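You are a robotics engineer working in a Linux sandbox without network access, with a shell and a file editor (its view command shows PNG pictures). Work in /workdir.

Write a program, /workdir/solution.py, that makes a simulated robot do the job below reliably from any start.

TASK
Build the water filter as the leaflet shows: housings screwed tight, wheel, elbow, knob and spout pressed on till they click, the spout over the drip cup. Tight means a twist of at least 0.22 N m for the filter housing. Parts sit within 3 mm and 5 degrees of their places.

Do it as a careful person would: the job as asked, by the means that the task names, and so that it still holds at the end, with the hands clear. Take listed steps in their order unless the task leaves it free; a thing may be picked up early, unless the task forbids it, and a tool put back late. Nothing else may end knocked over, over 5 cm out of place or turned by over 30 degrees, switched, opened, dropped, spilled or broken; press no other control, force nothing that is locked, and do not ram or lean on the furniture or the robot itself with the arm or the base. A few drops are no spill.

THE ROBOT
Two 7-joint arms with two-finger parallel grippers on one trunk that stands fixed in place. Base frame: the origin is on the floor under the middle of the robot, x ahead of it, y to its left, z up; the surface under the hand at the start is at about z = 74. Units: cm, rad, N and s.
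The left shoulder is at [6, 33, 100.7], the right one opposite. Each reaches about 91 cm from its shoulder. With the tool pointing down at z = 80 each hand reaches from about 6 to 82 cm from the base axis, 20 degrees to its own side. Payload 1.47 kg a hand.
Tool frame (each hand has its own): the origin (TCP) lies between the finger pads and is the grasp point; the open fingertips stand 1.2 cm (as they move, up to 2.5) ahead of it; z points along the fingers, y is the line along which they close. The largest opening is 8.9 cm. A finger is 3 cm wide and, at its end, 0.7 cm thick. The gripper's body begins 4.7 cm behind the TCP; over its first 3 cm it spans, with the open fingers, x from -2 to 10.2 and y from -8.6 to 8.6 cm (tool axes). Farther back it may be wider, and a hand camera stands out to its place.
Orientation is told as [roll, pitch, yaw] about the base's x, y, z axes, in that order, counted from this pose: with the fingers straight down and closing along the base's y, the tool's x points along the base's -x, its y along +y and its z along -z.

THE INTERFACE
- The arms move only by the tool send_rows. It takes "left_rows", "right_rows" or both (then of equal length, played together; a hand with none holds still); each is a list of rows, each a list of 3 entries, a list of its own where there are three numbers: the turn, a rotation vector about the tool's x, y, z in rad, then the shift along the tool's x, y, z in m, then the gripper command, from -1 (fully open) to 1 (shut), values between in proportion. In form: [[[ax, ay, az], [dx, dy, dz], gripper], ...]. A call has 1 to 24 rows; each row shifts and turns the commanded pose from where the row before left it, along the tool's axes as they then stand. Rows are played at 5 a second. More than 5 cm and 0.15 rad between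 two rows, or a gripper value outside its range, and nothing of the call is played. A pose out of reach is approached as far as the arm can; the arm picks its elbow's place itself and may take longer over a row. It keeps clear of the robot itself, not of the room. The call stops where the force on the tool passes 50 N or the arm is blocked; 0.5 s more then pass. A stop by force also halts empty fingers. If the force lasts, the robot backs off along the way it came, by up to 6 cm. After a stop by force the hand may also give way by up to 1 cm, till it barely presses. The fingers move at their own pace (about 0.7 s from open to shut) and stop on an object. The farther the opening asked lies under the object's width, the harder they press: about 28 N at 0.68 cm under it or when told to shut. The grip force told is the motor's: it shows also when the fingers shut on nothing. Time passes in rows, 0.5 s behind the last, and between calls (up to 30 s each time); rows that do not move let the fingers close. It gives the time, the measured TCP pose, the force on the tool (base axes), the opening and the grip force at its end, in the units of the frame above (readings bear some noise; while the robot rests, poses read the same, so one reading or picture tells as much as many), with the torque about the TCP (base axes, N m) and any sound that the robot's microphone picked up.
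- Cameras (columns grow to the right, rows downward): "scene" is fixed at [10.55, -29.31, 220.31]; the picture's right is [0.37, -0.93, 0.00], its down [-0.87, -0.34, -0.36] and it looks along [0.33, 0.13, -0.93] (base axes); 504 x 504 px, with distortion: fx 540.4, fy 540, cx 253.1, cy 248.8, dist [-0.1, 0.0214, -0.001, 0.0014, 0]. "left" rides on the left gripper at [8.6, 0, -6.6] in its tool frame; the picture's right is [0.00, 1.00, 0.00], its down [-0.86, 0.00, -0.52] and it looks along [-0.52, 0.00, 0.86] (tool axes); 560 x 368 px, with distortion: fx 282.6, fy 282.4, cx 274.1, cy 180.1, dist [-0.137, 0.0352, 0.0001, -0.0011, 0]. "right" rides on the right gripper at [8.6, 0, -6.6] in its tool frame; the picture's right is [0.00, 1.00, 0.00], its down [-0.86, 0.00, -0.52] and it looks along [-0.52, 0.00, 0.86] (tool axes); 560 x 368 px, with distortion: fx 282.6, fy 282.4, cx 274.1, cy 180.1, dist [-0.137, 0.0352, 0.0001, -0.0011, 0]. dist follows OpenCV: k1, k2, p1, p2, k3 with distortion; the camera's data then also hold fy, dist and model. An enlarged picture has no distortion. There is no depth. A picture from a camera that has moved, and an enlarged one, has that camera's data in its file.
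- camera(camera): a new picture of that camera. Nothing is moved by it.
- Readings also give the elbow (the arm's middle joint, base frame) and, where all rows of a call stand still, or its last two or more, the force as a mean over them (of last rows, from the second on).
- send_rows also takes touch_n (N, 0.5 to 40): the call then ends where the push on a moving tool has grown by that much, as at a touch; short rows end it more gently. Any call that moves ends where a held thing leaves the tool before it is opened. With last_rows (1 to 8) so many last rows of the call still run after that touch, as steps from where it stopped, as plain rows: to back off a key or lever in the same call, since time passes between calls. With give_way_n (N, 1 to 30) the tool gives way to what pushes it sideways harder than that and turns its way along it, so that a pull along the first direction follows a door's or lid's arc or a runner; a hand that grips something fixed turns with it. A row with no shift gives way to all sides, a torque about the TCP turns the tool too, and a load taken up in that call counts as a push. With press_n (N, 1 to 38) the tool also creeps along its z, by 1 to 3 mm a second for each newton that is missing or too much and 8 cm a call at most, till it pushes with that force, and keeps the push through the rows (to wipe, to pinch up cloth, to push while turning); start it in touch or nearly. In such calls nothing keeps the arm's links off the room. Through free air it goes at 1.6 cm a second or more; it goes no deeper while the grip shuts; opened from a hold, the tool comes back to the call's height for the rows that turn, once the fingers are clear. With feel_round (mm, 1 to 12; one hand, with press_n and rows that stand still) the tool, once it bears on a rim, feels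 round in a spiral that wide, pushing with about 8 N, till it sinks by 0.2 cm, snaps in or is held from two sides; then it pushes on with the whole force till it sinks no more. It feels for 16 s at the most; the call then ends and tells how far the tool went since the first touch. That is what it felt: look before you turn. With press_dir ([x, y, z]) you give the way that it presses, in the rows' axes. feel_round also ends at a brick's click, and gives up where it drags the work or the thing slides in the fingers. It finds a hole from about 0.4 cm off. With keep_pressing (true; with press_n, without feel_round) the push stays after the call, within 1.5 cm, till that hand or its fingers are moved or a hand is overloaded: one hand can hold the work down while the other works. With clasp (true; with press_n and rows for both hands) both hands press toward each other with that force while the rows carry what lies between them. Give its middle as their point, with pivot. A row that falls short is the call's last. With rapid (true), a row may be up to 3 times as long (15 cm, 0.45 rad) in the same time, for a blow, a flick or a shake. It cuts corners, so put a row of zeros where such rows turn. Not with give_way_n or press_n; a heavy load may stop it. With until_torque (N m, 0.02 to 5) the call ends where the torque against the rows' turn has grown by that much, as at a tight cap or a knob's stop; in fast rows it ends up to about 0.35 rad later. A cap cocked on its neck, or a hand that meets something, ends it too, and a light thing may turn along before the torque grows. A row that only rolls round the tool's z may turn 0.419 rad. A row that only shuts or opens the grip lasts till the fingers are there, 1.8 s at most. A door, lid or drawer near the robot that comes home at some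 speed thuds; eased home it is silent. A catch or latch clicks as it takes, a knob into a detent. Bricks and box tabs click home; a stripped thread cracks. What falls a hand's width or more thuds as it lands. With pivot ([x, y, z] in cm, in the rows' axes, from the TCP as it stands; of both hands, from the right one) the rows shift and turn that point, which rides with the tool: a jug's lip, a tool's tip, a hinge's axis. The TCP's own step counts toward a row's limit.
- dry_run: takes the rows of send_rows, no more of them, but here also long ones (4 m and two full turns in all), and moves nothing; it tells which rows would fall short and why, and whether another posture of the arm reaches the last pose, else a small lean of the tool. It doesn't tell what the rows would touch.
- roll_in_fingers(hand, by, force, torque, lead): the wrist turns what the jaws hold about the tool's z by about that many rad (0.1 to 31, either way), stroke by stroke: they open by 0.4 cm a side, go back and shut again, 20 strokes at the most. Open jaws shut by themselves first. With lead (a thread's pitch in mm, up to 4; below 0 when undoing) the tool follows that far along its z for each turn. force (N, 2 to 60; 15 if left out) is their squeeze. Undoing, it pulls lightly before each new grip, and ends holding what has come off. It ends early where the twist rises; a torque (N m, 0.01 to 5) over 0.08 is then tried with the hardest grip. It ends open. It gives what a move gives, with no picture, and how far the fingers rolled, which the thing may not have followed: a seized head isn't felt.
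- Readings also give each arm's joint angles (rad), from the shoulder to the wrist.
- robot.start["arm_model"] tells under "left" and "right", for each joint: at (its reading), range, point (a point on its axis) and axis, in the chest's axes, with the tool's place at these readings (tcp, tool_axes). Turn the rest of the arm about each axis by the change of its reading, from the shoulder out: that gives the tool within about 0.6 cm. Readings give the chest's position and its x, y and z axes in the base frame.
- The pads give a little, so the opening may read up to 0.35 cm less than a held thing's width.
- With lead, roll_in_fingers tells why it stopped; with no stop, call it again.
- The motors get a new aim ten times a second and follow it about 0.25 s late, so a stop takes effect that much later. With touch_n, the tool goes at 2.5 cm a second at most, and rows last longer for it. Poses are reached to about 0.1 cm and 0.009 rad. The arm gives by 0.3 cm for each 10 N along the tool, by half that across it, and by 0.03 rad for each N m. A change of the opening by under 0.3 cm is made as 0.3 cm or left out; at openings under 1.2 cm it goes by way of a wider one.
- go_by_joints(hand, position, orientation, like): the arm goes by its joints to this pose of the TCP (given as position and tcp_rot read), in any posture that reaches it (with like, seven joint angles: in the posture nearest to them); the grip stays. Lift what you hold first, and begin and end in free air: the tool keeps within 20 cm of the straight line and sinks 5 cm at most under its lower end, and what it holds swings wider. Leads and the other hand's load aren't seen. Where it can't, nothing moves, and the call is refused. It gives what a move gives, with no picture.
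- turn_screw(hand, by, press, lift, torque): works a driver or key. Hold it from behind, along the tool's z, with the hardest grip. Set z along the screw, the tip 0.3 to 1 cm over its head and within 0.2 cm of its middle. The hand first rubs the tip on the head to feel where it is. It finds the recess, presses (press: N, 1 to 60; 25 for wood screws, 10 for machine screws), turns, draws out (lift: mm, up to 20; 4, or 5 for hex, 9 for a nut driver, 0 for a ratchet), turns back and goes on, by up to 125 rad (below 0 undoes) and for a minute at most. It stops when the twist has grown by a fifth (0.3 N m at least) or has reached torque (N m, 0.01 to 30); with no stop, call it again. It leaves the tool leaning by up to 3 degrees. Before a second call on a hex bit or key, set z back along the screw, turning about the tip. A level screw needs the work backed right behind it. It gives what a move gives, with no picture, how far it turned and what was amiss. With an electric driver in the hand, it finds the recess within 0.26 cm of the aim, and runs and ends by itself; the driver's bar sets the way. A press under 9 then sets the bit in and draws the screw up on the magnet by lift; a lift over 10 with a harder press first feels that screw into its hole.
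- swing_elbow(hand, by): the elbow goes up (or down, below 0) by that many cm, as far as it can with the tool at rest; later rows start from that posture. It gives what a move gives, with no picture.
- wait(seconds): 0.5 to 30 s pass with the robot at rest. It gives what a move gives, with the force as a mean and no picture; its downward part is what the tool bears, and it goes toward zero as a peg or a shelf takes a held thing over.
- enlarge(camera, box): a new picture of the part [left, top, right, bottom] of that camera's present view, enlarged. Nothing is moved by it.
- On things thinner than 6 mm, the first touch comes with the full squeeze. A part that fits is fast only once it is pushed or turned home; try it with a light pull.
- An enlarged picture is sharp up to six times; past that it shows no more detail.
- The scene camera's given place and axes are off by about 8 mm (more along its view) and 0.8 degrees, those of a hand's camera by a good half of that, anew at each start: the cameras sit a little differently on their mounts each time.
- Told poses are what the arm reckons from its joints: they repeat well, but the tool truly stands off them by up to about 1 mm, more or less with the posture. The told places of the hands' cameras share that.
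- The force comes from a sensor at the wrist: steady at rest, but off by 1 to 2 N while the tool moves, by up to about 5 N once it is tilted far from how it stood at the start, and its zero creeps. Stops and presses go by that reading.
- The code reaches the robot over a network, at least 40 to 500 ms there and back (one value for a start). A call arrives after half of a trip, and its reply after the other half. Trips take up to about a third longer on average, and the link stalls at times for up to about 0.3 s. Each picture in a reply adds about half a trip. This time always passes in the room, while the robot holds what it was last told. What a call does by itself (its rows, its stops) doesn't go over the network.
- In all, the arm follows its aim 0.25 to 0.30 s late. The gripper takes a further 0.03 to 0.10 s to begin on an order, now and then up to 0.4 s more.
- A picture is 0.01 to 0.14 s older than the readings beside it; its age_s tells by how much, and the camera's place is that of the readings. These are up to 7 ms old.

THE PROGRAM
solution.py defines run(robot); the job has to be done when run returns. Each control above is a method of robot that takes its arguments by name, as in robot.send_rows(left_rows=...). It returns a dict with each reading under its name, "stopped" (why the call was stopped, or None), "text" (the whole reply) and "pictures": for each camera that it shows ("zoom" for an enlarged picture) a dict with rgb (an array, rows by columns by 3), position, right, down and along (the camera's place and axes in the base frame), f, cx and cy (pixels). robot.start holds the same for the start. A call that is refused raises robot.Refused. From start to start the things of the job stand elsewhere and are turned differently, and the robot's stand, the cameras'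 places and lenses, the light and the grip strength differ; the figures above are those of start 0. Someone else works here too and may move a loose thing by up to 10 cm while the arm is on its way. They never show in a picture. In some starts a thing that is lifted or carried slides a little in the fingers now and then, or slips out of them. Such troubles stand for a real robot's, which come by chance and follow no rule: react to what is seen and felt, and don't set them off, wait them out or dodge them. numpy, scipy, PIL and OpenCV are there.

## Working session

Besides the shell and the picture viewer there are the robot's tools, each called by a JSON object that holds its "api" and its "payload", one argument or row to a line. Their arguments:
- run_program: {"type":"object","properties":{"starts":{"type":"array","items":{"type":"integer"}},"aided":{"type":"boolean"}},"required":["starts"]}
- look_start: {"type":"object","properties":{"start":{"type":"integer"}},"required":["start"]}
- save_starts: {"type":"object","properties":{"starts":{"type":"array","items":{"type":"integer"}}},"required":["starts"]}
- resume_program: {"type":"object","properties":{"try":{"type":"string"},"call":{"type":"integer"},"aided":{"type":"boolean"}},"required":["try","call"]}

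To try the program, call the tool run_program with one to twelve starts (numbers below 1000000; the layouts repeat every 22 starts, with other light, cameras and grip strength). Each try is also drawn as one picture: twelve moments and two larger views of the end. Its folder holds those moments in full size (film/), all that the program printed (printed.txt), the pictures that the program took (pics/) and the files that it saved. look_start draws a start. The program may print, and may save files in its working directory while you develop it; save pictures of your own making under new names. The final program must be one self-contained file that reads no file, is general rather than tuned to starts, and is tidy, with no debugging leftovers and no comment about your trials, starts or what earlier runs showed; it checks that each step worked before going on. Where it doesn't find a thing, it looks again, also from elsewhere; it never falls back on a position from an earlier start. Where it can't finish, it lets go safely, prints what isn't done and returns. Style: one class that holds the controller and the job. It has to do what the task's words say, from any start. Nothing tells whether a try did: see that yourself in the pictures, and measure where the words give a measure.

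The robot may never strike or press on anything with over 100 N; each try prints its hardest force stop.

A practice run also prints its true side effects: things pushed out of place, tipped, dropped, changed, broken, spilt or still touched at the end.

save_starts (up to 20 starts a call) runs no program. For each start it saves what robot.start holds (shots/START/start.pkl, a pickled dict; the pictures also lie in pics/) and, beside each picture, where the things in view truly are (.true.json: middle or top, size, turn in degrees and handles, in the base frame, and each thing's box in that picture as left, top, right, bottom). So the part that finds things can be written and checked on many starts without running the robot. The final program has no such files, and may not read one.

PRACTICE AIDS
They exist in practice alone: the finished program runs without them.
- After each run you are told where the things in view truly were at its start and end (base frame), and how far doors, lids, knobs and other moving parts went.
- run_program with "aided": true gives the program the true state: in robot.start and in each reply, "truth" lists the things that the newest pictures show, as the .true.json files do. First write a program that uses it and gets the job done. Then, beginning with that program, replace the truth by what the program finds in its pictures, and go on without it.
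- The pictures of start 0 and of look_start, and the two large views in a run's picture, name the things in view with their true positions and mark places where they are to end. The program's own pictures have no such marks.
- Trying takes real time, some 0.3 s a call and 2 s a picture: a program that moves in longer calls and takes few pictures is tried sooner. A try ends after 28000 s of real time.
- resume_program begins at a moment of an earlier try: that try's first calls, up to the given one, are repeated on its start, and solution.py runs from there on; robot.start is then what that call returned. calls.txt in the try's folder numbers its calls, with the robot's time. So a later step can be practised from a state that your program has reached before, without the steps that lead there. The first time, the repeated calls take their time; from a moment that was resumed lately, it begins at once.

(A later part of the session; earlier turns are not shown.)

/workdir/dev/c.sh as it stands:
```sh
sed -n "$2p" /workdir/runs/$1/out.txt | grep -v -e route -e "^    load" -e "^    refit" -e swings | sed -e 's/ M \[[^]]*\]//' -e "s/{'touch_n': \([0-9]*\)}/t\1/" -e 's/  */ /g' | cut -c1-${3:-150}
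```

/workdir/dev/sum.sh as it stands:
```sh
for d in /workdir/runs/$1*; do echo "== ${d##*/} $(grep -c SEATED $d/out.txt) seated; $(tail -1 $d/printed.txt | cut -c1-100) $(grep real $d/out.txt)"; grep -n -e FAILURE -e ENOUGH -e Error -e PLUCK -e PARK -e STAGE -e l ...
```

{"api": "run_program", "payload": {
  "starts": [89,90,94,95,98,99,100,101,102,103],
  "aided": true
}}

```text
start 89: the program ran to its end; ended at 1519 s after 697 calls; force stops 0; side effects: none; picture: runs/046_start89/film.png
truly, at the start (base frame, cm): water filter base middle [61.4, -8.5, 76.4], turned -90.0 degrees; sealing ring middle [56.0, 32.5, 75.4], turned 88.0 degrees; sediment cartridge middle [43.9, 10.4, 77.5], turned 54.0 degrees; cartridge cap middle [46.4, -50.7, 75.1], turned 31.0 degrees; sealing ring middle [55.8, 25.0, 75.4], turned 88.0 degrees; carbon cartridge middle [42.2, -4.8, 77.5], turned 167.0 degrees; cartridge cap middle [38.0, -17.4, 75.1], turned -134.0 degrees; sealing ring middle [55.6, 17.5, 75.4], turned 88.0 degrees; mineral cartridge middle [74.8, 11.0, 77.5], turned -68.0 degrees; cartridge cap middle [46.8, -27.4, 75.1], turned 96.0 degrees; top bar middle [76.3, -4.5, 75.4], turned -89.0 degrees; spout collar middle [74.2, -20.6, 75.0], turned 111.0 degrees; drip cup middle [46.7, -15.2, 75.1], turned -94.0 degrees; drip grid middle [55.9, -42.0, 75.3], turned 74.0 degrees; filter housing middle [46.3, 34.6, 76.7], turned 89.0 degrees; filter housing middle [84.4, 23.4, 76.7], turned 92.0 degrees
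truly, at the end (base frame, cm): water filter base middle [61.3, -8.4, 76.4], turned -90.0 degrees; sealing ring middle [65.5, -6.0, 77.0], turned -105.0 degrees; sediment cartridge middle [65.5, 2.4, 80.3], turned -51.0 degrees; cartridge cap middle [65.4, -14.3, 84.1], turned -145.0 degrees; sealing ring middle [65.5, 2.4, 77.0], turned -67.0 degrees; carbon cartridge middle [65.5, -5.9, 80.3], turned 169.0 degrees; sealing ring middle [65.4, -14.2, 77.0], turned -89.0 degrees; mineral cartridge middle [65.4, -14.3, 80.3], turned -53.0 degrees; cartridge cap middle [65.5, 2.4, 84.1], turned -39.0 degrees; top bar middle [65.5, -6.0, 88.1], turned 90.0 degrees; spout collar middle [66.9, -22.1, 77.8], turned 126.0 degrees; drip cup middle [56.6, -22.1, 75.9], turned -13.0 degrees; drip grid middle [56.5, -22.0, 76.5], turned -150.0 degrees; filter housing middle [65.4, 2.4, 82.7], turned 76.0 degrees; filter housing middle [65.5, -14.2, 82.7], turned 132.0 degrees; filter housing middle [65.5, -5.9, 82.7], turned -164.0 degrees
The water filter is built.

start 90: the program ran to its end; ended at 1588 s after 696 calls; force stops 0; side effects: none; picture: runs/046_start90/film.png
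truly, at the start (base frame, cm): water filter base middle [62.2, -2.8, 76.4], turned -94.0 degrees; sealing ring middle [54.4, 35.5, 75.4], turned 90.0 degrees; sediment cartridge middle [34.9, 24.6, 77.5], turned -12.0 degrees; cartridge cap middle [62.9, -27.4, 75.1], turned -177.0 degrees; sealing ring middle [54.4, 28.0, 75.4], turned 90.0 degrees; carbon cartridge middle [48.5, 10.9, 77.5], turned 78.0 degrees; cartridge cap middle [62.8, -33.3, 75.1], turned 180.0 degrees; sealing ring middle [54.4, 20.5, 75.4], turned 90.0 degrees; mineral cartridge middle [43.9, 36.6, 77.5], turned -96.0 degrees; cartridge cap middle [62.5, -44.4, 75.1], turned -147.0 degrees; top bar middle [75.7, -7.0, 75.4], turned -86.0 degrees; spout collar middle [48.0, -5.6, 75.0], turned 178.0 degrees; drip cup middle [56.0, -35.4, 75.1], turned 94.0 degrees; drip grid middle [41.2, -41.4, 75.3], turned 150.0 degrees; filter housing middle [85.2, 24.1, 76.7], turned 6.0 degrees; filter housing middle [86.6, 37.0, 76.7], turned 155.0 degrees
truly, at the end (base frame, cm): water filter base middle [62.2, -2.7, 76.4], turned -94.0 degrees; sealing ring middle [66.4, -0.6, 77.0], turned -48.0 degrees; sediment cartridge middle [67.0, 7.8, 80.3], turned 15.0 degrees; cartridge cap middle [67.0, 7.9, 84.1], turned 30.0 degrees; sealing ring middle [65.9, -8.8, 77.0], turned 101.0 degrees; carbon cartridge middle [66.5, -0.5, 80.3], turned -31.0 degrees; cartridge cap middle [66.5, -0.5, 84.1], turned 152.0 degrees; sealing ring middle [67.0, 7.8, 77.0], turned -80.0 degrees; mineral cartridge middle [66.0, -8.8, 80.3], turned -68.0 degrees; cartridge cap middle [66.0, -8.7, 84.1], turned -166.0 degrees; top bar middle [66.5, -0.5, 88.1], turned -94.0 degrees; spout collar middle [66.8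, -16.6, 77.8], turned -110.0 degrees; drip cup middle [56.4, -16.0, 75.9], turned -61.0 degrees; drip grid middle [56.4, -15.9, 76.5], turned -93.0 degrees; filter housing middle [67.0, 7.8, 82.7], turned 71.0 degrees; filter housing middle [65.9, -8.8, 82.7], turned 74.0 degrees
The water filter is built.

start 94: the program ran to its end; ended at 1520 s after 689 calls; force stops 0; side effects: none; picture: runs/046_start94/film.png
truly, at the start (base frame, cm): water filter base middle [61.4, -3.5, 76.4], turned -90.0 degrees; sealing ring middle [55.3, 36.2, 75.4], turned 62.0 degrees; sediment cartridge middle [74.0, 20.5, 77.5], turned -141.0 degrees; cartridge cap middle [46.9, -18.7, 75.1], turned -56.0 degrees; sealing ring middle [51.8, 29.6, 75.4], turned 62.0 degrees; carbon cartridge middle [63.0, 31.4, 77.5], turned -159.0 degrees; cartridge cap middle [42.5, -27.4, 75.1], turned 124.0 degrees; sealing ring middle [48.2, 22.9, 75.4], turned 62.0 degrees; mineral cartridge middle [38.0, 35.5, 77.5], turned 40.0 degrees; cartridge cap middle [51.5, -26.9, 75.1], turned -110.0 degrees; top bar middle [73.9, 3.8, 75.4], turned -99.0 degrees; spout collar middle [74.9, -18.0, 75.0], turned 73.0 degrees; drip cup middle [64.1, -35.4, 75.1], turned 90.0 degrees; drip grid middle [79.8, -30.6, 75.3], turned -81.0 degrees; filter housing middle [89.5, 27.2, 76.7], turned -163.0 degrees; filter housing middle [75.3, 31.7, 76.7], turned 36.0 degrees
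truly, at the end (base frame, cm): water filter base middle [61.3, -3.5, 76.4], turned -90.0 degrees; sealing ring middle [65.5, 7.3, 77.0], turned -73.0 degrees; sealing ring middle [65.5, -1.0, 77.0], turned -68.0 degrees; carbon cartridge middle [65.5, -0.9, 80.3], turned 81.0 degrees; sealing ring middle [65.5, -9.3, 77.0], turned 64.0 degrees; mineral cartridge middle [65.5, -9.3, 80.3], turned 70.0 degrees; cartridge cap middle [65.5, -9.3, 84.1], turned -81.0 degrees; top bar middle [65.5, -0.9, 88.1], turned 90.0 degrees; spout collar middle [66.9, -17.1, 77.8], turned 164.0 degrees; drip cup middle [56.5, -17.1, 75.9], turned -135.0 degrees; drip grid middle [56.5, -17.1, 76.5], turned -111.0 degrees; filter housing middle [65.5, -9.2, 82.7], turned 113.0 degrees; filter housing middle [65.5, 7.4, 82.7], turned 80.0 degrees; filter housing middle [65.5, -0.9, 82.7], turned 25.0 degrees; month wheel middle [65.5, -0.9, 89.6], turned -97.0 degrees; inlet elbow middle [66.2, 12.8, 78.9], turned -89.0 degrees
The water filter is built.

start 95: the program ran to its end; ended at 1272 s after 560 calls; force stops 0; side effects: none; picture: runs/046_start95/film.png
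truly, at the start (base frame, cm): water filter base middle [62.1, -4.9, 76.4], turned -92.0 degrees; sealing ring middle [51.4, 39.5, 75.4], turned 89.0 degrees; sediment cartridge middle [91.2, 37.0, 77.5], turned 66.0 degrees; cartridge cap middle [60.0, -27.6, 75.1], turned 77.0 degrees; sealing ring middle [51.2, 32.0, 75.4], turned 89.0 degrees; carbon cartridge middle [76.3, 29.3, 77.5], turned 89.0 degrees; cartridge cap middle [48.0, -45.1, 75.1], turned 84.0 degrees; sealing ring middle [51.0, 24.5, 75.4], turned 89.0 degrees; mineral cartridge middle [69.2, 33.7, 77.5], turned -155.0 degrees; cartridge cap middle [63.1, -44.2, 75.1], turned -46.0 degrees; top bar middle [74.9, -4.8, 75.4], turned -89.0 degrees; spout collar middle [46.5, -13.6, 75.0], turned -136.0 degrees; drip cup middle [55.6, -35.8, 75.1], turned 84.0 degrees; drip grid middle [39.5, -36.4, 75.3], turned 8.0 degrees; filter housing middle [86.3, 26.1, 76.7], turned -141.0 degrees; filter housing middle [39.9, 8.2, 76.7], turned -134.0 degrees
truly, at the end (base frame, cm): water filter base middle [62.0, -4.9, 76.4], turned -92.0 degrees; sealing ring middle [66.6, 5.7, 77.0], turned -47.0 degrees; sediment cartridge middle [66.4, 5.8, 80.3], turned -26.0 degrees; cartridge cap middle [66.4, 5.9, 84.1], turned -75.0 degrees; sealing ring middle [66.3, -2.4, 77.0], turned -22.0 degrees; carbon cartridge middle [66.2, -2.5, 80.3], turned -63.0 degrees; cartridge cap middle [66.0, -10.8, 84.1], turned -97.0 degrees; sealing ring middle [66.0, -10.9, 77.0], turned 135.0 degrees; mineral cartridge middle [66.0, -10.8, 80.3], turned -112.0 degrees; cartridge cap middle [66.2, -2.5, 84.1], turned -47.0 degrees; top bar middle [66.3, -2.4, 88.1], turned -92.0 degrees; spout collar middle [67.2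, -18.6, 77.8], turned -63.0 degrees; drip cup middle [56.8, -18.3, 75.9], turned 128.0 degrees; drip grid middle [56.9, -18.4, 76.5], turned 126.0 degrees; filter housing middle [66.0, -10.8, 82.7], turned -141.0 degrees; filter housing middle [66.2, -2.5, 82.7], turned 71.0 degrees
The water filter is built.

start 98: the program ran to its end; ended at 1492 s after 691 calls; force stops 0; side effects: none; picture: runs/046_start98/film.png
truly, at the start (base frame, cm): water filter base middle [49.5, 1.7, 76.4], turned -172.0 degrees; sealing ring middle [60.8, 31.5, 75.4], turned 68.0 degrees; sediment cartridge middle [74.0, 9.2, 77.5], turned 4.0 degrees; cartridge cap middle [66.0, -13.3, 75.1], turned -150.0 degrees; sealing ring middle [58.0, 24.6, 75.4], turned 68.0 degrees; carbon cartridge middle [72.2, 36.3, 77.5], turned 15.0 degrees; cartridge cap middle [84.1, -33.6, 75.1], turned -143.0 degrees; sealing ring middle [55.3, 17.6, 75.4], turned 68.0 degrees; mineral cartridge middle [45.7, 22.9, 77.5], turned -135.0 degrees; cartridge cap middle [90.3, -43.3, 75.1], turned -47.0 degrees; top bar middle [74.7, -6.6, 75.4], turned -77.0 degrees; spout collar middle [53.0, -17.5, 75.0], turned -96.0 degrees; drip cup middle [48.0, -43.1, 75.1], turned 97.0 degrees; drip grid middle [56.2, -36.9, 75.3], turned -166.0 degrees; filter housing middle [43.1, 34.8, 76.7], turned 115.0 degrees; filter housing middle [74.9, 25.1, 76.7], turned 83.0 degrees
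truly, at the end (base frame, cm): water filter base middle [49.5, 1.8, 76.4], turned -173.0 degrees; sealing ring middle [44.3, -3.1, 77.0], turned -150.0 degrees; sealing ring middle [60.8, -0.8, 77.0], turned -150.0 degrees; carbon cartridge middle [52.6, -2.0, 80.3], turned 127.0 degrees; cartridge cap middle [52.6, -2.0, 84.1], turned -151.0 degrees; sealing ring middle [52.6, -2.0, 77.0], turned -135.0 degrees; mineral cartridge middle [44.3, -3.0, 80.3], turned 23.0 degrees; top bar middle [52.6, -1.9, 88.1], turned 7.0 degrees; spout collar middle [36.7, -5.5, 77.8], turned 126.0 degrees; drip cup middle [35.4, 5.0, 75.9], turned 135.0 degrees; drip grid middle [35.5, 5.1, 76.5], turned -84.0 degrees; filter housing middle [60.8, -0.9, 82.7], turned 39.0 degrees; filter housing middle [52.5, -1.9, 82.7], turned 125.0 degrees; filter housing middle [44.3, -3.0, 82.7], turned 157.0 degrees; month wheel middle [52.6, -1.9, 89.6], turned -153.0 degrees; inlet elbow middle [66.2, -0.9, 78.9], turned -172.0 degrees
Giving up: no hand can get at the spout.
Not in place: spout.

start 99: the program ran to its end; ended at 1339 s after 545 calls; force stops 0; side effects: none; picture: runs/046_start99/film.png
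truly, at the start (base frame, cm): water filter base middle [62.6, -8.4, 76.4], turned 97.0 degrees; sealing ring middle [43.1, 30.2, 75.4], turned 107.0 degrees; sediment cartridge middle [75.1, 17.9, 77.5], turned -129.0 degrees; cartridge cap middle [35.5, -16.4, 75.1], turned -32.0 degrees; sealing ring middle [45.2, 23.0, 75.4], turned 107.0 degrees; carbon cartridge middle [40.0, -7.5, 77.5], turned 85.0 degrees; cartridge cap middle [64.3, -34.3, 75.1], turned -21.0 degrees; sealing ring middle [47.4, 15.9, 75.4], turned 107.0 degrees; mineral cartridge middle [61.8, 36.2, 77.5], turned 175.0 degrees; cartridge cap middle [58.0, -46.0, 75.1], turned -35.0 degrees; top bar middle [75.4, -8.5, 75.4], turned -90.0 degrees; spout collar middle [83.7, -44.3, 75.0], turned 168.0 degrees; drip cup middle [55.4, -36.5, 75.1], turned -167.0 degrees; drip grid middle [46.9, -42.1, 75.3], turned -126.0 degrees; filter housing middle [88.3, 29.2, 76.7], turned 145.0 degrees; filter housing middle [65.1, 22.7, 76.7], turned 79.0 degrees
truly, at the end (base frame, cm): water filter base middle [62.6, -8.3, 76.4], turned 96.0 degrees; sealing ring middle [58.7, -11.3, 77.0], turned 175.0 degrees; sediment cartridge middle [59.7, -19.6, 80.3], turned -122.0 degrees; sealing ring middle [57.9, -3.1, 77.0], turned 172.0 degrees; cartridge cap middle [57.9, -3.1, 84.1], turned -119.0 degrees; sealing ring middle [59.7, -19.5, 77.0], turned 114.0 degrees; mineral cartridge middle [57.8, -3.1, 80.3], turned 122.0 degrees; cartridge cap middle [59.8, -19.6, 84.1], turned 46.0 degrees; top bar middle [58.8, -11.4, 88.1], turned -84.0 degrees; spout collar middle [55.6, 4.5, 77.8], turned 69.0 degrees; drip cup middle [65.9, 5.7, 75.9], turned 154.0 degrees; drip grid middle [66.0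, 5.7, 76.5], turned 31.0 degrees; filter housing middle [57.8, -3.0, 82.7], turned 47.0 degrees; filter housing middle [59.7, -19.5, 82.7], turned 65.0 degrees; filter housing middle [58.8, -11.3, 82.7], turned 86.0 degrees; month wheel middle [58.8, -11.4, 89.6], turned -128.0 degrees
The water filter is built.

start 100: the program ran to its end; ended at 1288 s after 564 calls; force stops 0; side effects: none; picture: runs/046_start100/film.png
truly, at the start (base frame, cm): water filter base middle [52.1, -0.1, 76.4], turned 180.0 degrees; sealing ring middle [57.8, 36.0, 75.4], turned 98.0 degrees; sediment cartridge middle [69.1, 26.5, 77.5], turned 81.0 degrees; cartridge cap middle [44.7, -34.3, 75.1], turned -156.0 degrees; sealing ring middle [58.9, 28.5, 75.4], turned 98.0 degrees; carbon cartridge middle [39.0, 16.1, 77.5], turned -72.0 degrees; cartridge cap middle [50.0, -15.4, 75.1], turned -107.0 degrees; sealing ring middle [60.0, 21.1, 75.4], turned 98.0 degrees; mineral cartridge middle [37.0, 38.3, 77.5], turned 70.0 degrees; cartridge cap middle [79.8, -43.1, 75.1], turned -150.0 degrees; top bar middle [73.5, -1.8, 75.4], turned -87.0 degrees; spout collar middle [54.9, -37.0, 75.0], turned 59.0 degrees; drip cup middle [45.5, -24.4, 75.1], turned 169.0 degrees; drip grid middle [69.8, -17.9, 75.3], turned 20.0 degrees; filter housing middle [77.5, 28.6, 76.7], turned 83.0 degrees; filter housing middle [50.8, 12.7, 76.7], turned -1.0 degrees
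truly, at the end (base frame, cm): water filter base middle [52.0, 0.0, 76.4], turned 179.0 degrees; sealing ring middle [46.2, -4.1, 77.0], turned -125.0 degrees; sealing ring middle [54.5, -4.3, 77.0], turned -173.0 degrees; sealing ring middle [62.9, -4.3, 77.0], turned -159.0 degrees; mineral cartridge middle [46.2, -4.1, 80.3], turned 10.0 degrees; cartridge cap middle [46.2, -4.1, 84.1], turned -76.0 degrees; top bar middle [54.6, -4.2, 88.1], turned 179.0 degrees; spout collar middle [38.3, -5.4, 77.8], turned -167.0 degrees; drip cup middle [38.5, 5.1, 75.9], turned 18.0 degrees; drip grid middle [38.5, 5.1, 76.5], turned -131.0 degrees; filter housing middle [54.5, -4.2, 82.7], turned 155.0 degrees; filter housing middle [62.8, -4.3, 82.7], turned 93.0 degrees; filter housing middle [46.2, -4.1, 82.7], turned -143.0 degrees; month wheel middle [54.6, -4.2, 89.6], turned 141.0 degrees; inlet elbow middle [68.2, -5.1, 78.9], turned 178.0 degrees; filter spout middle [38.2, -0.5, 84.0], turned -178.0 degrees
The water filter is built.

start 101: the program ran to its end; ended at 1445 s after 570 calls; force stops 0; side effects: none; picture: runs/046_start101/film.png
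truly, at the start (base frame, cm): water filter base middle [61.4, -3.5, 76.4], turned -90.0 degrees; sealing ring middle [57.6, 39.8, 75.4], turned 103.0 degrees; sediment cartridge middle [48.7, 36.4, 77.5], turned -159.0 degrees; cartridge cap middle [54.6, -28.1, 75.1], turned -179.0 degrees; sealing ring middle [59.3, 32.5, 75.4], turned 103.0 degrees; carbon cartridge middle [38.2, 30.2, 77.5], turned 177.0 degrees; cartridge cap middle [42.0, -17.5, 75.1], turned -60.0 degrees; sealing ring middle [61.0, 25.2, 75.4], turned 103.0 degrees; mineral cartridge middle [43.4, 7.2, 77.5], turned -68.0 degrees; cartridge cap middle [62.5, -36.5, 75.1], turned 165.0 degrees; top bar middle [73.8, 4.0, 75.4], turned -94.0 degrees; spout collar middle [44.3, -4.2, 75.0], turned -82.0 degrees; drip cup middle [40.6, -28.1, 75.1], turned 14.0 degrees; drip grid middle [46.2, -39.1, 75.3], turned 72.0 degrees; filter housing middle [40.1, 18.2, 76.7], turned -23.0 degrees; filter housing middle [70.1, 22.4, 76.7], turned -85.0 degrees
truly, at the end (base frame, cm): water filter base middle [61.2, -3.5, 76.4], turned -90.0 degrees; sealing ring middle [65.3, -9.3, 77.0], turned 0.0 degrees; sediment cartridge middle [65.3, 7.4, 80.3], turned 65.0 degrees; sealing ring middle [65.2, -1.0, 77.0], turned -78.0 degrees; cartridge cap middle [65.3, 7.3, 84.1], turned -165.0 degrees; sealing ring middle [65.4, 7.3, 77.0], turned -75.0 degrees; mineral cartridge middle [65.3, -9.3, 80.3], turned 7.0 degrees; top bar middle [65.3, -0.9, 88.1], turned 90.0 degrees; spout collar middle [66.7, -17.0, 77.8], turned 68.0 degrees; drip cup middle [56.3, -17.0, 75.9], turned 29.0 degrees; drip grid middle [56.3, -17.1, 76.5], turned 11.0 degrees; filter housing middle [65.3, -1.0, 82.7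], turned -140.0 degrees; filter housing middle [65.3, 7.3, 82.7], turned 77.0 degrees; filter housing middle [65.3, -9.3, 82.7], turned 154.0 degrees; month wheel middle [65.3, -0.9, 89.6], turned -32.0 degrees; inlet elbow middle [66.1, 12.7, 78.9], turned -90.0 degrees
The water filter is built.

start 102: the program ran to its end; ended at 1437 s after 614 calls; force stops 0; side effects: none; picture: runs/046_start102/film.png
truly, at the start (base frame, cm): water filter base middle [61.4, -3.5, 76.4], turned -90.0 degrees; sealing ring middle [59.7, 34.2, 75.4], turned 66.0 degrees; sediment cartridge middle [37.3, -4.3, 77.5], turned -156.0 degrees; cartridge cap middle [62.3, -32.3, 75.1], turned -73.0 degrees; sealing ring middle [56.7, 27.4, 75.4], turned 66.0 degrees; carbon cartridge middle [76.6, 34.3, 77.5], turned -30.0 degrees; cartridge cap middle [78.9, -33.8, 75.1], turned -167.0 degrees; sealing ring middle [53.7, 20.5, 75.4], turned 66.0 degrees; mineral cartridge middle [68.6, 25.0, 77.5], turned 127.0 degrees; cartridge cap middle [54.9, -41.6, 75.1], turned -16.0 degrees; top bar middle [73.4, -5.5, 75.4], turned -92.0 degrees; spout collar middle [55.6, -26.4, 75.0], turned 78.0 degrees; drip cup middle [47.6, -36.0, 75.1], turned -88.0 degrees; drip grid middle [47.5, -25.1, 75.3], turned -123.0 degrees; filter housing middle [87.9, 28.5, 76.7], turned 29.0 degrees; filter housing middle [40.6, 19.1, 76.7], turned 28.0 degrees
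truly, at the end (base frame, cm): water filter base middle [61.3, -3.4, 76.4], turned -90.0 degrees; sealing ring middle [65.5, -9.2, 77.0], turned 51.0 degrees; sediment cartridge middle [65.4, 7.5, 80.3], turned 116.0 degrees; sealing ring middle [65.4, 7.3, 77.0], turned -67.0 degrees; carbon cartridge middle [65.4, -0.9, 80.3], turned 60.0 degrees; sealing ring middle [65.4, -0.9, 77.0], turned -52.0 degrees; mineral cartridge middle [65.4, -9.2, 80.3], turned 157.0 degrees; top bar middle [65.5, -0.9, 88.1], turned -90.0 degrees; spout collar middle [66.9, -17.0, 77.8], turned -178.0 degrees; drip cup middle [56.5, -17.0, 75.9], turned 62.0 degrees; drip grid middle [56.4, -17.0, 76.5], turned 177.0 degrees; filter housing middle [65.4, -9.2, 82.7], turned 153.0 degrees; filter housing middle [65.4, -0.9, 82.7], turned 108.0 degrees; filter housing middle [65.4, 7.4, 82.7], turned -137.0 degrees; month wheel middle [65.5, -0.9, 89.6], turned 106.0 degrees; inlet elbow middle [66.1, 12.8, 78.9], turned -90.0 degrees
The water filter is built.

start 103: the program ran to its end; ended at 1276 s after 595 calls; force stops 0; side effects: none; picture: runs/046_start103/film.png
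truly, at the start (base frame, cm): water filter base middle [61.4, -3.5, 76.4], turned -90.0 degrees; sealing ring middle [54.3, 38.8, 75.4], turned 102.0 degrees; sediment cartridge middle [44.2, 5.2, 77.5], turned 49.0 degrees; cartridge cap middle [38.1, -19.2, 75.1], turned -24.0 degrees; sealing ring middle [55.9, 31.5, 75.4], turned 102.0 degrees; carbon cartridge middle [86.7, 23.0, 77.5], turned -82.0 degrees; cartridge cap middle [45.6, -18.4, 75.1], turned -93.0 degrees; sealing ring middle [57.5, 24.1, 75.4], turned 102.0 degrees; mineral cartridge middle [64.7, 22.1, 77.5], turned -31.0 degrees; cartridge cap middle [52.1, -39.8, 75.1], turned -124.0 degrees; top bar middle [74.0, -12.4, 75.4], turned -82.0 degrees; spout collar middle [84.1, -36.5, 75.0], turned 162.0 degrees; drip cup middle [39.4, -39.0, 75.1], turned -46.0 degrees; drip grid middle [63.5, -33.9, 75.3], turned 125.0 degrees; filter housing middle [73.9, 14.8, 76.7], turned -84.0 degrees; filter housing middle [86.8, 33.4, 76.7], turned 32.0 degrees
truly, at the end (base frame, cm): water filter base middle [61.3, -3.5, 76.4], turned -90.0 degrees; sealing ring middle [65.4, -9.3, 77.0], turned 90.0 degrees; sediment cartridge middle [65.5, 7.4, 80.3], turned -41.0 degrees; cartridge cap middle [65.5, -9.3, 84.1], turned 34.0 degrees; sealing ring middle [65.4, 7.3, 77.0], turned -61.0 degrees; carbon cartridge middle [65.5, -0.9, 80.3], turned -142.0 degrees; cartridge cap middle [65.5, 7.4, 84.1], turned 177.0 degrees; sealing ring middle [65.4, -1.0, 77.0], turned -20.0 degrees; mineral cartridge middle [65.5, -9.3, 80.3], turned 30.0 degrees; cartridge cap middle [65.5, -1.0, 84.1], turned 101.0 degrees; top bar middle [65.5, -0.9, 88.1], turned -90.0 degrees; spout collar middle [66.9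, -17.1, 77.8], turned -138.0 degrees; drip cup middle [56.5, -17.0, 75.9], turned -1.0 degrees; drip grid middle [56.6, -17.0, 76.5], turned 80.0 degrees; filter housing middle [65.5, 7.3, 82.7], turned 75.0 degrees; filter housing middle [65.5, -1.0, 82.7], turned -145.0 degrees
The water filter is built.
```

```bash
cd /workdir; sh dev/sum.sh 046
```

```text
== 046_start100 20 seated; The water filter is built.     real 855 s, cpu 89 s, sim 1288 s
97:    STAGE top bar 1.7 [44.   26.   74.25]
452:    PARK 9.3 9
521:REFUSED go_by_joints go_by_joints was refused (it found no way there; nothing moved)
771:    STAGE elbow 12.3 [49.23  8.39 75.14]
778:REFUSED go_by_joints go_by_joints was refused (it found no way there; nothing moved)
== 046_start101 20 seated; The water filter is built.     real 883 s, cpu 92 s, sim 1445 s
98:    STAGE top bar 1.4 [52.   -0.   74.25]
565:REFUSED go_by_joints go_by_joints was refused (it found no way there; nothing moved)
767:    STAGE elbow 24.2 [45.17  5.99 75.14]
781:REFUSED go_by_joints go_by_joints was refused (it found no way there; nothing moved)
783:REFUSED go_by_joints go_by_joints was refused (it found no way there; nothing moved)
811:REFUSED go_by_joints go_by_joints was refused (it found no way there; nothing moved)
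1046:    PARK 1.0 10
1057:532 send r {'touch_n': 12} p [ 65.77 -40.96  88.85] F [-0.1 -0.6 -0.8] M [ 0.04 -0.07  0.01] g 1.2 28.2 the right forearm leant on some
1058:533 send r  p [ 65.79 -40.91  88.88] F [-0.1 -0.6 -0.5] M [ 0.07 -0.04  0.01] g 3.56 0.0 the right forearm leant on something, up to 9 
1059:534 send r {'touch_n': 6} p [ 65.83 -41.12  95.85] F [-0.5 -0.3 -0.5] M [ 0.03 -0.06  0.  ] g 3.56 0.1 the right forearm leant on somet
== 046_start102 20 seated; The water filter is built.     real 882 s, cpu 95 s, sim 1437 s
107:    STAGE top bar 2.0 [44.   -0.   74.25]
135:    STAGE knob 4.1 [37.    4.   74.25]
300:    height of ring 6.3/0.3/0.00/1.02
323:    height of ring 6.3/0.3/0.00/0.37
386:REFUSED go_by_joints go_by_joints was refused (it found no way there; nothing moved)
719:REFUSED go_by_joints go_by_joints was refused (it found no way there; nothing moved)
855:    STAGE elbow 14.5 [45.64  1.62 75.14]
895:REFUSED go_by_joints go_by_joints was refused (it found no way there; nothing moved)
== 046_start103 20 seated; The water filter is built.     real 856 s, cpu 85 s, sim 1276 s
90:    STAGE elbow 21.1 [42.86 -0.99 75.14]
171:    height of ring 6.3/0.3/0.00/1.29
193:    height of ring 6.2/0.3/0.00/0.51
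256:    height of ring 6.3/0.3/0.00/0.52
566:REFUSED go_by_joints go_by_joints was refused (it found no way there; nothing moved)
624:REFUSED go_by_joints go_by_joints was refused (it found no way there; nothing moved)
825:REFUSED go_by_joints go_by_joints was refused (it found no way there; nothing moved)
915:REFUSED go_by_joints go_by_joints was refused (it found no way there; nothing moved)
917:REFUSED go_by_joints go_by_joints was refused (it found no way there; nothing moved)
919:REFUSED go_by_joints go_by_joints was refused (it found no way there; nothing moved)
922:REFUSED go_by_joints go_by_joints was refused (it found no way there; nothing moved)
925:REFUSED go_by_joints go_by_joints was refused (it found no way there; nothing moved)
1075:    PARK 1.4 10
== 046_start89 20 seated; The water filter is built.     real 971 s, cpu 112 s, sim 1519 s
92:    STAGE top bar 2.5 [46.    2.   74.25]
130:    FAILURE the fingers did not close on the sealing ring
244:    FAILURE the sealing ring left the fingers
314:    height of ring 8.9/0.3/0.00/0.43
336:    height of ring 6.8/0.3/0.00/1.70
358:    height of ring 6.6/0.3/0.00/0.29
742:REFUSED go_by_joints go_by_joints was refused (it found no way there; nothing moved)
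813:REFUSED go_by_joints go_by_joints was refused (it found no way there; nothing moved)
980:    STAGE elbow 13.2 [46.23 -0.61 75.14]
1109:REFUSED go_by_joints go_by_joints was refused (it found no way there; nothing moved)
1201:    FAILURE the right arm was stopped on its way
1305:    PARK 0.8 9
== 046_start90 20 seated; The water filter is built.     real 971 s, cpu 109 s, sim 1588 s
100:    STAGE top bar 2.4 [45.    2.   74.25]
179:    height of ring 6.4/2.2/0.10/0.46
290:    height of ring 6.3/0.3/0.00/1.25
312:    height of ring 6.3/0.3/0.00/1.15
335:    height of ring 6.3/0.3/0.00/0.42
518:    FAILURE the fingers did not close on the cartridge cap
752:    STAGE filter housing 7.7 [ 36.63 -12.1   77.  ]
791:REFUSED go_by_joints go_by_joints was refused (it found no way there; nothing moved)
940:    PARK 12.7 9
958:    PLUCK elbow 10.1
1201:    STAGE drip grid 1.8 [44.   -0.   74.25]
== 046_start94 20 seated; The water filter is built.     real 962 s, cpu 132 s, sim 1520 s
96:    STAGE top bar 1.1 [ 39.   -13.    74.25]
272:    height of ring 6.6/0.3/0.00/0.49
460:    FAILURE the right arm was stopped on its way
691:REFUSED go_by_joints go_by_joints was refused (it found no way there; nothing moved)
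741:    STAGE filter housing 10.1 [42.36  7.57 77.  ]
916:    PARK 8.8 10
933:    PLUCK elbow 7.4
941:    FAILURE the elbow is not where it should be
967:    PLUCK elbow 8.8
1060:REFUSED go_by_joints go_by_joints was refused (it found no way there; nothing moved)
1062:REFUSED go_by_joints go_by_joints was refused (it found no way there; nothing moved)
1218:    STAGE drip grid 1.5 [44.    0.   74.25]
== 046_start95 20 seated; The water filter is built.     real 800 s, cpu 79 s, sim 1272 s
90:    STAGE top bar 2.5 [44.   -1.   74.25]
309:REFUSED go_by_joints go_by_joints was refused (it found no way there; nothing moved)
312:REFUSED go_by_joints go_by_joints was refused (it found no way there; nothing moved)
770:    PARK 6.6 9
== 046_start98 19 seated; Not in place: spout.     real 950 s, cpu 124 s, sim 1492 s
436:    PARK 7.9 6
1005:    PARK 24.0 15
1023:    PARK 25.1 3
1041:    PARK 8.9 17
1058:    PARK 23.3 16
1076:    PARK 17.7 16
1094:    PARK 23.2 16
1112:    PARK 4.2 16
1165:    FAILURE the spout did not click
1199:    FAILURE the spout is not where it should be
1267:    FAILURE the spout is not where it should be
1297:    FAILURE the fingers did not close on the spout
1328:    FAILURE no hand can get at the spout
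== 046_start99 20 seated; The water filter is built.     real 825 s, cpu 72 s, sim 1339 s
537:REFUSED go_by_joints go_by_joints was refused (it found no way there; nothing moved)
585:    STAGE filter housing 8.4 [42.63 -5.1  77.  ]
886:REFUSED go_by_joints go_by_joints was refused (it found no way there; nothing moved)
888:REFUSED go_by_joints go_by_joints was refused (it found no way there; nothing moved)
1004:    PARK 0.5 10
```

```bash
cd /workdir; sh dev/c.sh 046_start98 995,1335 220
```

```text
503 send r p [35.5 5.01 79.37] F [ 0.3 0.3 -0.5] g 7.56 0.0 
504 send r t6 p [35.46 4.95 86.39] F [ 0.1 0.4 -0.7] g 7.56 0.0 
505 pic 110 right
 PLACED drip grid [13.58 -8.39 1.07] tilt 1.3 yaw 75.0 0.95
 TRUE [13.51 -8.43 2.5 ] z [1.2 3.8] tilt 0 yaw 90.0
 SEATED drip grid
506 send r p [35.46 4.95 86.37] F [ 0.1 0. -0.6] g 7.56 0.0 
 CHECKPOINT drip grid call 506 t 1108.5 /workdir/ck/31_35_102_35_5_86_1108.gz
 PARK 24.0 15
 TAKE spout right cost 4.2 lean 0 w 1.2 [ 69.76 -44.28 74.62]
507 send r p [35.47 4.93 86.37] F [-0.1 0.1 -0.4] g 3.57 0.1 
508 go_b r p [ 35.42 4.99 100.43] F [ 0.3 0.3 -0.7] g 3.57 0.0 
509 go_b r p [ 64.25 -40.95 95.65] F [ 0.4 0.1 -0.4] g 3.57 0.0 
510 pic 111 right
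511 send r t12 p [ 64.15 -40.63 92.11] F [ 0.2 0.2 -0.6] g 3.57 0.2 
512 send r t6 p [ 64.18 -40.73 88.6 ] F [ 0.3 0.2 -0.4] g 3.57 0.0 
513 send r p [ 64.18 -40.74 88.59] F [ 0.4 0. -0.3] g 1.15 27.4 
514 send r t12 p [ 74.23 -39.49 88.6 ] F [-0.1 0.3 0.1] g 1.15 28.0 
515 send r p [ 74.23 -39.48 88.6 ] F [ 0.5 0.4 -0.1] g 3.63 0.0 
516 send r t6 p [ 74.3 -39.54 95.52] F [ 0.3 -0.2 -0.6] g 3.63 0.0 
517 pic 112 right
 PARK 25.1 3
 TAKE spout right cost 7.0 lean 15 w 1.2 [ 69.56 -44.03 74.65]
518 send r p [ 74.26 -39.52 95.57] F [ 0.3 0.2 -0.7] g 3.63 0.1 
519 go_b r p [ 69.22 -10.14 114.87] F [ 0.6 0.2 -0.4] g 3.63 0.1 
520 go_b r p [ 70. -43.75 92.01] F [ 0.3 0.5 -0.2] g 3.63 0.1 
521 pic 113 right
522 send r t12 p [ 69.84 -43.71 88.41] F [ 0.4 0.4 -0.3] g 3.63 0.0 
523 send r t6 p [ 69.8 -43.69 84.92] F [ 0.4 0. -0.4] g 3.63 0.0 
524 send r p [ 69.8 -43.71 84.93] F [ 0.8 -0.2 -0.2] g 1.2 27.8 
525 send r t12 p [ 69.84 -43.75 84.92] F [ 0.5 -0.1 -0.4] g 1.2 27.8 
526 send r p [ 69.85 -43.71 84.95] F [ 0.1 0.2 -0.4] g 3.57 0.0 
527 send r t6 p [ 69.78 -43.85 91.87] F [ 0.3 0.4 -0.6] g 3.57 0.1 
528 pic 114 right
 PARK 8.9 17
 TAKE spout right cost 7.9 lean 0 w 1.2 [ 69.44 -43.96 74.64]
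529 send r p [ 69.8 -43.83 91.89] F [ 0.3 0.3 -0.4] g 3.57 0.1 
530 go_b r p [ 74.41 -41.05 95.59] F [ 0.4 0.1 -0.6] g 3.57 0.0 
531 pic 115 right
532 send r t12 p [ 74.42 -41.06 92.17] F [ 0.1 -0.1 -0.5] g 3.57 0.1 
533 send r t6 p [ 74.41 -41.05 88.63] F [ 0.1 0.2 -0.4] g 3.57 0.0 
534 send r p [ 74.41 -41.06 88.63] F [ 0. 0.1 -0.8] g 1.15 28.4 
535 send r t12 p [ 64.5 -41.17 88.69] F [0.2 0.1 0. ] g 1.15 28.2 
536 send r p [ 64.49 -41.18 88.69] F [ 0.4 0.1 -0.4] g 3.63 0.0 
537 send r t6 p [ 64.43 -41.22 95.66] F [ 0.3 0.3 -0.6] g 3.63 0.1 
538 pic 116 right
 PARK 23.3 16
 TAKE spout right cost 4.2 lean 1 w 1.2 [ 69.26 -44.09 74.65]
539 send r p [ 64.44 -41.21 95.64] F [ 0.2 0.4 -0.4] g 3.63 0.0 
540 go_b r p [ 58.4 -8.79 110.21] F [ 0.2 0. -0.7] g 3.63 0.1 
541 go_b r p [ 63.7 -40.78 95.62] F [ 0.4 0.1 -0.5] g 3.63 0.0 
542 pic 117 right
543 send r t12 p [ 63.7 -40.99 92.31] F [ 0.1 0.5 -0.8] g 3.63 0.0 
544 send r t6 p [ 63.78 -40.67 88.66] F [ 0.2 0. -0.2] g 3.63 0.1 
545 send r p [ 63.77 -40.7 88.67] F [ 0.3 0. -0.7] g 1.15 28.6 
546 send r t12 p [ 74.55 -40.03 88.59] F [0.3 0.7 1.7] g 1.15 27.5 
547 send r p [ 74.52 -40.05 88.49] F [ 0.3 0.4 -0.3] g 3.63 0.1 
548 send r t6 p [ 74.53 -40.12 95.58] F [ 0.3 0.5 -0.6] g 3.63 0.1 
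549 pic 118 right
 PARK 17.7 16
 TAKE spout right cost 4.6 lean 1 w 1.2 [ 68.94 -43.78 74.63]
550 send r p [ 74.53 -40.12 95.6 ] F [ 0.3 0.1 -0.5] g 3.63 0.0 
551 go_b r p [ 71.28 -18.08 117.64] F [ 0.2 0.4 -0.5] g 3.63 0.1 
552 go_b r p [ 74.34 -40.07 95.68] F [ 0.2 0.3 -0.5] g 3.63 0.0 
553 pic 119 right
554 send r t12 p [ 74.35 -40.27 92.13] F [ 0. -0.4 -0.4] g 3.63 0.0 
555 send r t6 p [ 74.32 -40.01 88.61] F [ 0.4 0.2 -0.7] g 3.63 0.1 
556 send r p [ 74.32 -40.01 88.6 ] F [ 0.2 0.3 -0.6] g 1.15 28.3 
557 send r t12 p [ 63.5 -40.84 88.7 ] F [ 0.1 1.2 -0.1] g 1.15 28.1 
558 send r p [ 63.5 -40.84 88.7 ] F [ 0.3 0.3 -0.6] g 3.63 0.1 
559 send r t6 p [ 63.4 -40.91 95.73] F [ 0.3 0.6 -0.8] g 3.63 0.0 
560 pic 120 right
 PARK 23.2 16
 TAKE spout right cost 4.3 lean 1 w 1.2 [ 68.97 -43.8 74.62]
561 send r p [ 63.41 -40.9 95.71] F [ 0.2 0.5 -0.8] g 3.63 0.0 
562 go_b r p [ 58.01 -8.72 110.28] F [ 0.6 0.3 -0.7] g 3.63 0.0 
563 go_b r p [ 63.56 -40.63 95.74] F [ 0.4 0.1 -0.4] g 3.63 0.2 
564 pic 121 right
565 send r t12 p [ 63.39 -40.83 92.28] F [ 0.4 0.2 -0.6] g 3.63 0.1 
566 send r t6 p [ 63.48 -40.56 88.69] F [ 0.3 0.1 -0.6] g 3.63 0.0 
567 send r p [ 63.47 -40.56 88.68] F [ 0.1 0.1 -0.6] g 1.15 27.8 
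568 send r t12 p [ 74.23 -39.77 88.58] F [0.1 0.6 0.8] g 1.15 28.4 
569 send r p [ 74.28 -39.88 88.57] F [ 0.5 0.5 -0.2] g 3.63 0.0 
570 send r t6 p [ 74.3 -39.82 95.52] F [ 0.6 0.3 -0.6] g 3.63 0.1 
571 pic 122 right
 PARK 4.2 16
 TAKE spout right cost 3.5 lean 1 w 1.2 [ 68.53 -43.45 74.64]
572 send r p [ 74.3 -39.82 95.52] F [ 0.3 0.1 -0.5] g 3.63 0.2 
573 go_b r p [ 69.78 -11.73 115.64] F [ 1.1 0.4 -1.2] g 3.63 0.1 
574 go_b r p [ 73.95 -39.81 95.65] F [ 0.4 0.2 -0.4] g 3.63 0.0 
575 pic 123 right
576 send r t12 p [ 73.93 -39.81 92.21] F [ 0.4 0.4 -0.5] g 3.63 0.0 
577 send r t6 p [ 73.85 -39.78 88.52] F [ 0.5 0.3 -0.2] g 3.63 0.0 
578 send r p [ 73.86 -39.78 88.54] F [ 0.5 0.2 -0.3] g 1.15 28.0 
579 send r t12 p [ 63.24 -40.68 88.65] F [ 0.7 0.8 -0.7] g 1.15 28.1 
580 send r p [ 63.24 -40.69 88.65] F [ 0.6 0.5 -0.3] g 3.63 0.0 
581 send r t6 p [ 63.22 -40.84 95.67] F [ 0.4 0.3 -0.7] g 3.63 0.0 
582 pic 124 right
 TAKE spout right cost 3.7 lean 14 w 1.2 [ 68.67 -43.73 74.62]
583 send r p [ 63.22 -40.83 95.64] F [ 0.5 0.3 -0.9] g 3.63 0.1 
584 go_b r p [ 61.95 -23.03 112.27] F [ 0.3 0.4 -0.1] g 3.63 0.2 
585 go_b r p [ 67.7 -43.35 91.94] F [ 0.6 0.1 -0.7] g 3.63 0.0 
586 pic 125 right
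587 send r t12 p [ 67.63 -42.91 88.47] F [ 0.6 0.5 -0.4] g 3.63 0.1 
588 send r t6 p [ 67.63 -43. 84.94] F [ 0.3 0.5 -0.2] g 3.63 0.0 
589 send r p [ 67.63 -43.01 84.95] F [ 0. 0.2 -0.1] g 1.2 27.9 
590 send r t15 p [ 67.64 -42.93 91.98] F [ 0.3 0.6 -1.2] g 1.2 28.0 
591 go_b r p [35.7 -8.97 97.9 ] F [ 0.5 0.5 -0.8] g 1.2 27.3 
592 go_b r p [36.52 -4.2 91.84] F [ 0.6 0.6 -0.9] g 1.2 27.6 
593 pic 126 right
 off [ 0.04 0.03 -4.63]
594 send r t8 p [36.66 -4.29 89.54] F [ 0.5 0.3 -1.2] g 1.2 27.8 
595 pic 127 right
 off [-0.05 0.04 -2.31]
596 send r t8 p [36.65 -4.17 89.57] F [ 0.4 0.5 -0.9] g 1.2 27.3 
597 send r t5 p [36.7 -4.1 87.66] F [0.5 1.1 0.1] g 1.2 27.9 stopped in row 12 (right hand): TOUCH
 height [0.03 0.1 0.43]
598 send r {'press_n': 16} p [36.71 -4.05 87.65] F [-2.5 -2.4 16. ] g 1.2 27.9 
599 send r {'press_n': 22} p [36.75 -4.04 87.62] F [-2.6 -3.4 20.4] g 1.2 27.9 
600 send r {'press_n': 28} p [36.8 -4. 87.55] F [-4.5 -5.6 26.4] g 1.2 28.5 
601 send r {'press_n': 36} p [36.78 -3.87 86.76] F [-6.4 -5.5 30.6] g 1.2 27.7 
 FAILURE the spout did not click
602 send r t15 p [36.63 -4.17 89.25] F [-0.3 0.7 -1.2] g 1.2 28.1 
 ROUTE right 1198
603 go_b r p [ 35.76 -8.85 103.29] F [ 0.4 0.8 -0.7] g 1.2 27.8 
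604 go_b r p [ 67.62 -43.08 88.25] F [ 0.6 0.6 -1. ] g 1.2 27.9 
605 pic 128 right
606 send r t8 p [ 67.72 -43.16 85.87] F [-0.3 0.6 0.9] g 1.2 28.2 
607 send r t5 p [ 67.72 -43.16 85.87] F [0.5 0.4 0.3] g 1.2 28.1 stopped in row 4 (right hand): TOUCH
 height [ 0.01 -0.03 0.88]
608 send r t5 p [ 67.73 -43.16 85.88] F [0.5 0.2 0.1] g 1.2 27.9 stopped in row 2 (right hand): TOUCH
609 send r p [ 67.72 -43.16 85.88] F [ 0. 0.7 -0.1] g 3.57 0.0 
610 send r t6 p [ 67.68 -43.29 92.92] F [ 0.6 0.7 -0.8] g 3.57 0.0 
611 send r t15 p [ 67.66 -43.34 99.95] F [ 0.4 0.4 -0.7] g 3.57 0.1 
612 go_b r p [41.72 -3.8 98.28] F [ 0.8 0.7 -0.6] g 3.57 0.1 
613 pic 129 right
614 go_b r p [43.86 3.14 96.52] F [ 0.2 0.4 -0.8] g 3.57 0.0 
615 pic 130 right
616 go_b r p [47.61 -9.13 95.29] F [ 0.6 0.7 -0.2] g 3.57 0.1 
617 pic 131 right
 TAKE spout right cost 3.4 lean 14 w 1.2 [ 68.57 -43.47 75.51]
618 send r p [47.6 -9.12 95.29] F [ 0.4 0.6 -0.5] g 3.57 0.0 
619 go_b r p [ 42.93 -11.38 123. ] F [ 0.3 0.6 -0.3] g 3.57 0.1 
620 go_b r p [ 67.7 -42.99 92.76] F [0.1 0.6 0. ] g 3.57 0.0 
621 pic 132 right
 FAILURE the spout is not where it should be
622 send r t15 p [ 67.66 -43.05 99.84] F [ 0.5 0.4 -0.5] g 3.57 0.1 
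623 go_b r p [ 62.23 -9.93 115.11] F [ 0.3 0.7 -0.5] g 3.57 0.0 
624 go_b r p [ 65.01 -37.76 100.18] F [ 0.2 0.5 -0.7] g 3.57 0.1 
625 pic 133 right
626 go_b r p [ 63.56 -38.33 100.15] F [ 0.7 0.4 -0.8] g 3.57 0.1 
627 pic 134 right
 FALLEN spout [ 67.07 -42. 79.21] tilt 114.0 0.36 flat False reach 3
 TRUE ([36.8, -5.5, 82.4], 0) ([36.7, -5.5, 79.8], 1) ([36.7, -5.4, 77.8], 0)
628 go_b r p [ 67.67 -38. 98.32] F [ 0.7 0.6 -0.8] g 3.57 0.1 
629 pic 135 right
630 go_b r p [ 67.81 -33.06 96.52] F [ 0.5 0.6 -0.5] g 3.57 0.1 
631 pic 136 right
632 go_b r p [ 72.99 -32.22 95.28] F [ 0.6 0.8 -0.6] g 3.57 0.0 
633 pic 137 right
 FALLEN spout [ 63.8 -35.76 77. ] tilt 86.0 0.69 flat False reach 14
 TRUE ([36.8, -5.5, 82.4], 0) ([36.7, -5.5, 79.8], 1) ([36.7, -5.4, 77.8], 0)
 found spout (102.3 -38.5 75.3) up 0.0 s 0.31
634 go_b r p [ 67.95 -34.9 93.27] F [ 1. 0.3 -0.4] g 3.57 0.0 
635 pic 138 right
636 go_b r p [ 63.84 -34.91 93.82] F [ 0.7 0.2 -0.7] g 3.57 0.0 
637 pic 139 right
 FALLEN spout [ 63.69 -35.51 76.25] tilt 83.0 0.76 flat False reach 3
 TRUE ([36.8, -5.5, 82.4], 0) ([36.7, -5.5, 79.8], 1) ([36.7, -5.4, 77.8], 0)
 TAKE spout right cost 22.3 lean 19 w 1.2 [ 69.05 -42.56 76.18]
638 send r p [ 63.84 -34.87 93.82] F [ 0.7 0.2 -0.5] g 2.16 0.0 
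639 go_b r p [ 63.69 -34.62 86.25] F [ 0.4 0.4 -0.9] g 2.16 0.1 
640 pic 140 right
641 send r t12 p [ 64.82 -34.18 82.91] F [ 0.5 0.2 -0.6] g 2.16 0.0 
642 send r t6 p [ 65.79 -34.09 79.54] F [ 0.6 0.7 -0.7] g 2.16 0.1 
643 send r p [ 65.76 -34.09 79.52] F [ 0.3 0.4 -0.8] g 1.32 27.6 
644 send r t15 p [ 65.73 -34.02 86.58] F [ 0.7 0.4 -1.2] g 1.32 27.8 
645 go_b r p [ 47.86 -22.33 85.48] F [ 1. 0.4 -1.4] g 1.32 27.8 
646 go_b r p [37.13 -7.71 96.96] F [ 0.7 0. -1.4] g 1.32 28.1 
647 go_b r p [37.14 -7.7 90.93] F [ 0.8 0.1 -1. ] g 1.32 28.7 
648 pic 141 right
 off [ 0.32 -1.03 -4.65]
649 send r t8 p [36.95 -8.16 88.53] F [ 0.9 0.2 -1. ] g 1.32 28.2 
650 pic 142 right
 off [-0.07 0.17 -2.07]
651 send r t8 p [37. -8.07 88.42] F [ 0.4 0.3 -1. ] g 1.32 27.5 
652 send r t5 p [36.92 -7.95 86.55] F [0.9 0.1 0.2] g 1.32 28.2 stopped in row 12 (right hand): TOUCH
 height [-0.01 0.07 0.1 ]
653 send r p [36.92 -7.95 86.54] F [ 0.9 0.4 -1.1] g 3.59 0.1 
654 send r t6 p [ 37.2 -12.7 88.24] F [ 0.8 0.4 -0.8] g 3.57 0.1 
655 send r t6 p [ 37.01 -12.63 95.2 ] F [ 0.5 0.5 -0.9] g 3.57 0.0 
656 pic 143 right
 FAILURE the spout is not where it should be
657 send r t15 p [ 36.82 -12.71 102.24] F [ 0.4 0.5 -0.5] g 3.57 0.1 
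658 go_b r p [ 37.42 -14.33 99.4 ] F [ 0.7 0.8 -0.7] g 3.57 0.1 
659 pic 144 right
660 go_b r p [ 34.64 -1.41 101.73] F [ 0.4 0.6 -0.7] g 3.57 0.0 
661 pic 145 right
 FALLEN spout [34.94 -2.67 77.88] tilt 94.0 0.65 flat False reach 3
 TRUE ([36.8, -5.5, 82.4], 0) ([36.7, -5.5, 79.8], 1) ([36.7, -5.5, 77.8], 0)
662 go_b r p [36.63 -7.14 98.2 ] F [ 0.6 1. -0.3] g 3.57 0.2 
663 pic 146 right
664 go_b r p [ 39.63 -12.68 98.71] F [ 0.8 0.5 -0.4] g 3.57 0.0 
665 pic 147 right
666 go_b r p [ 36.96 -15.34 98.67] F [ 0.6 0.6 -0.4] g 3.57 0.2 
667 pic 148 right
 TAKE spout right cost 17.0 lean 4 w 1.2 [40.76 -9.31 78.22]
668 send r p [ 36.97 -15.32 98.66] F [ 0.5 0.4 -0.7] g 3.57 0.0 
669 go_b r p [27.65 -4.77 86.43] F [ 0.8 0.6 -0.5] g 3.57 0.1 
670 pic 149 right
671 send r t12 p [27.89 -4.6 82.96] F [ 0.8 0.7 -0.2] g 3.57 0.1 
672 send r t6 p [28. -4.55 79.41] F [ 0.9 0.5 -0.6] g 3.57 0.0 
673 send r p [28.01 -4.56 79.42] F [ 0.7 0.8 -0.3] g 0.0 22.7 
 FAILURE the fingers did not close on the spout
674 send r p [28.01 -4.55 79.42] F [ 0.8 0.7 -0.5] g 1.99 0.0 
675 send r t15 p [27.86 -4.63 86.4 ] F [ 0.4 0.5 -0.6] g 1.99 0.0 
676 go_b r p [28.08 -1.89 98.68] F [ 0.1 0.5 -0.4] g 1.99 0.1 
677 pic 150 right
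678 go_b r p [29.86 -6.48 98.66] F [ 0.5 0.4 -0.4] g 1.99 0.0 
679 pic 151 right
680 go_b r p [25.33 -4.49 98.71] F [ 0.5 0.7 -0.5] g 1.99 0.0 
681 pic 152 right
682 go_b r p [46. -4.71 97.17] F [ 0.4 0.5 -0.4] g 1.99 0.1 
683 pic 153 right
684 go_b r p [ 45.53 -10.72 94.81] F [ 0.8 0.2 -0.4] g 1.99 0.0 
685 pic 154 right
 FALLEN spout [35.02 -2.53 76.92] tilt 96.0 0.69 flat False reach 14
 TRUE ([36.8, -5.5, 82.4], 0) ([36.7, -5.5, 79.8], 1) ([36.7, -5.5, 77.8], 0)
 found spout (42.0 -7.0 75.3) up 0.0 s 0.76 (42.3 -6.0 75.3) up 0.0 s 0.44
686 go_b r p [35.29 -6.25 91.34] F [ 0.8 0.5 -0.3] g 1.99 0.1 
687 pic 155 right
688 go_b r p [38.14 -9.78 89.48] F [ 1. 0.6 -0.5] g 1.99 0.0 
689 pic 156 right
 FALLEN spout [34.94 -2.45 76.93] tilt 88.0 0.71 flat False reach 3
 TRUE ([36.8, -5.5, 82.4], 0) ([36.7, -5.5, 79.8], 1) ([36.7, -5.5, 77.8], 0)
 FAILURE no hand can get at the spout
690 go_b r p [ 30.99 -35.47 101.68] F [ 1. 0.9 -0.4] g 1.99 0.0 
691 go_b l p [ 30.98 35.47 101.63] F [0.1 0. 0.3] g 5.17 0.0 
 real 950 s, cpu 124 s, sim 1492 s
```

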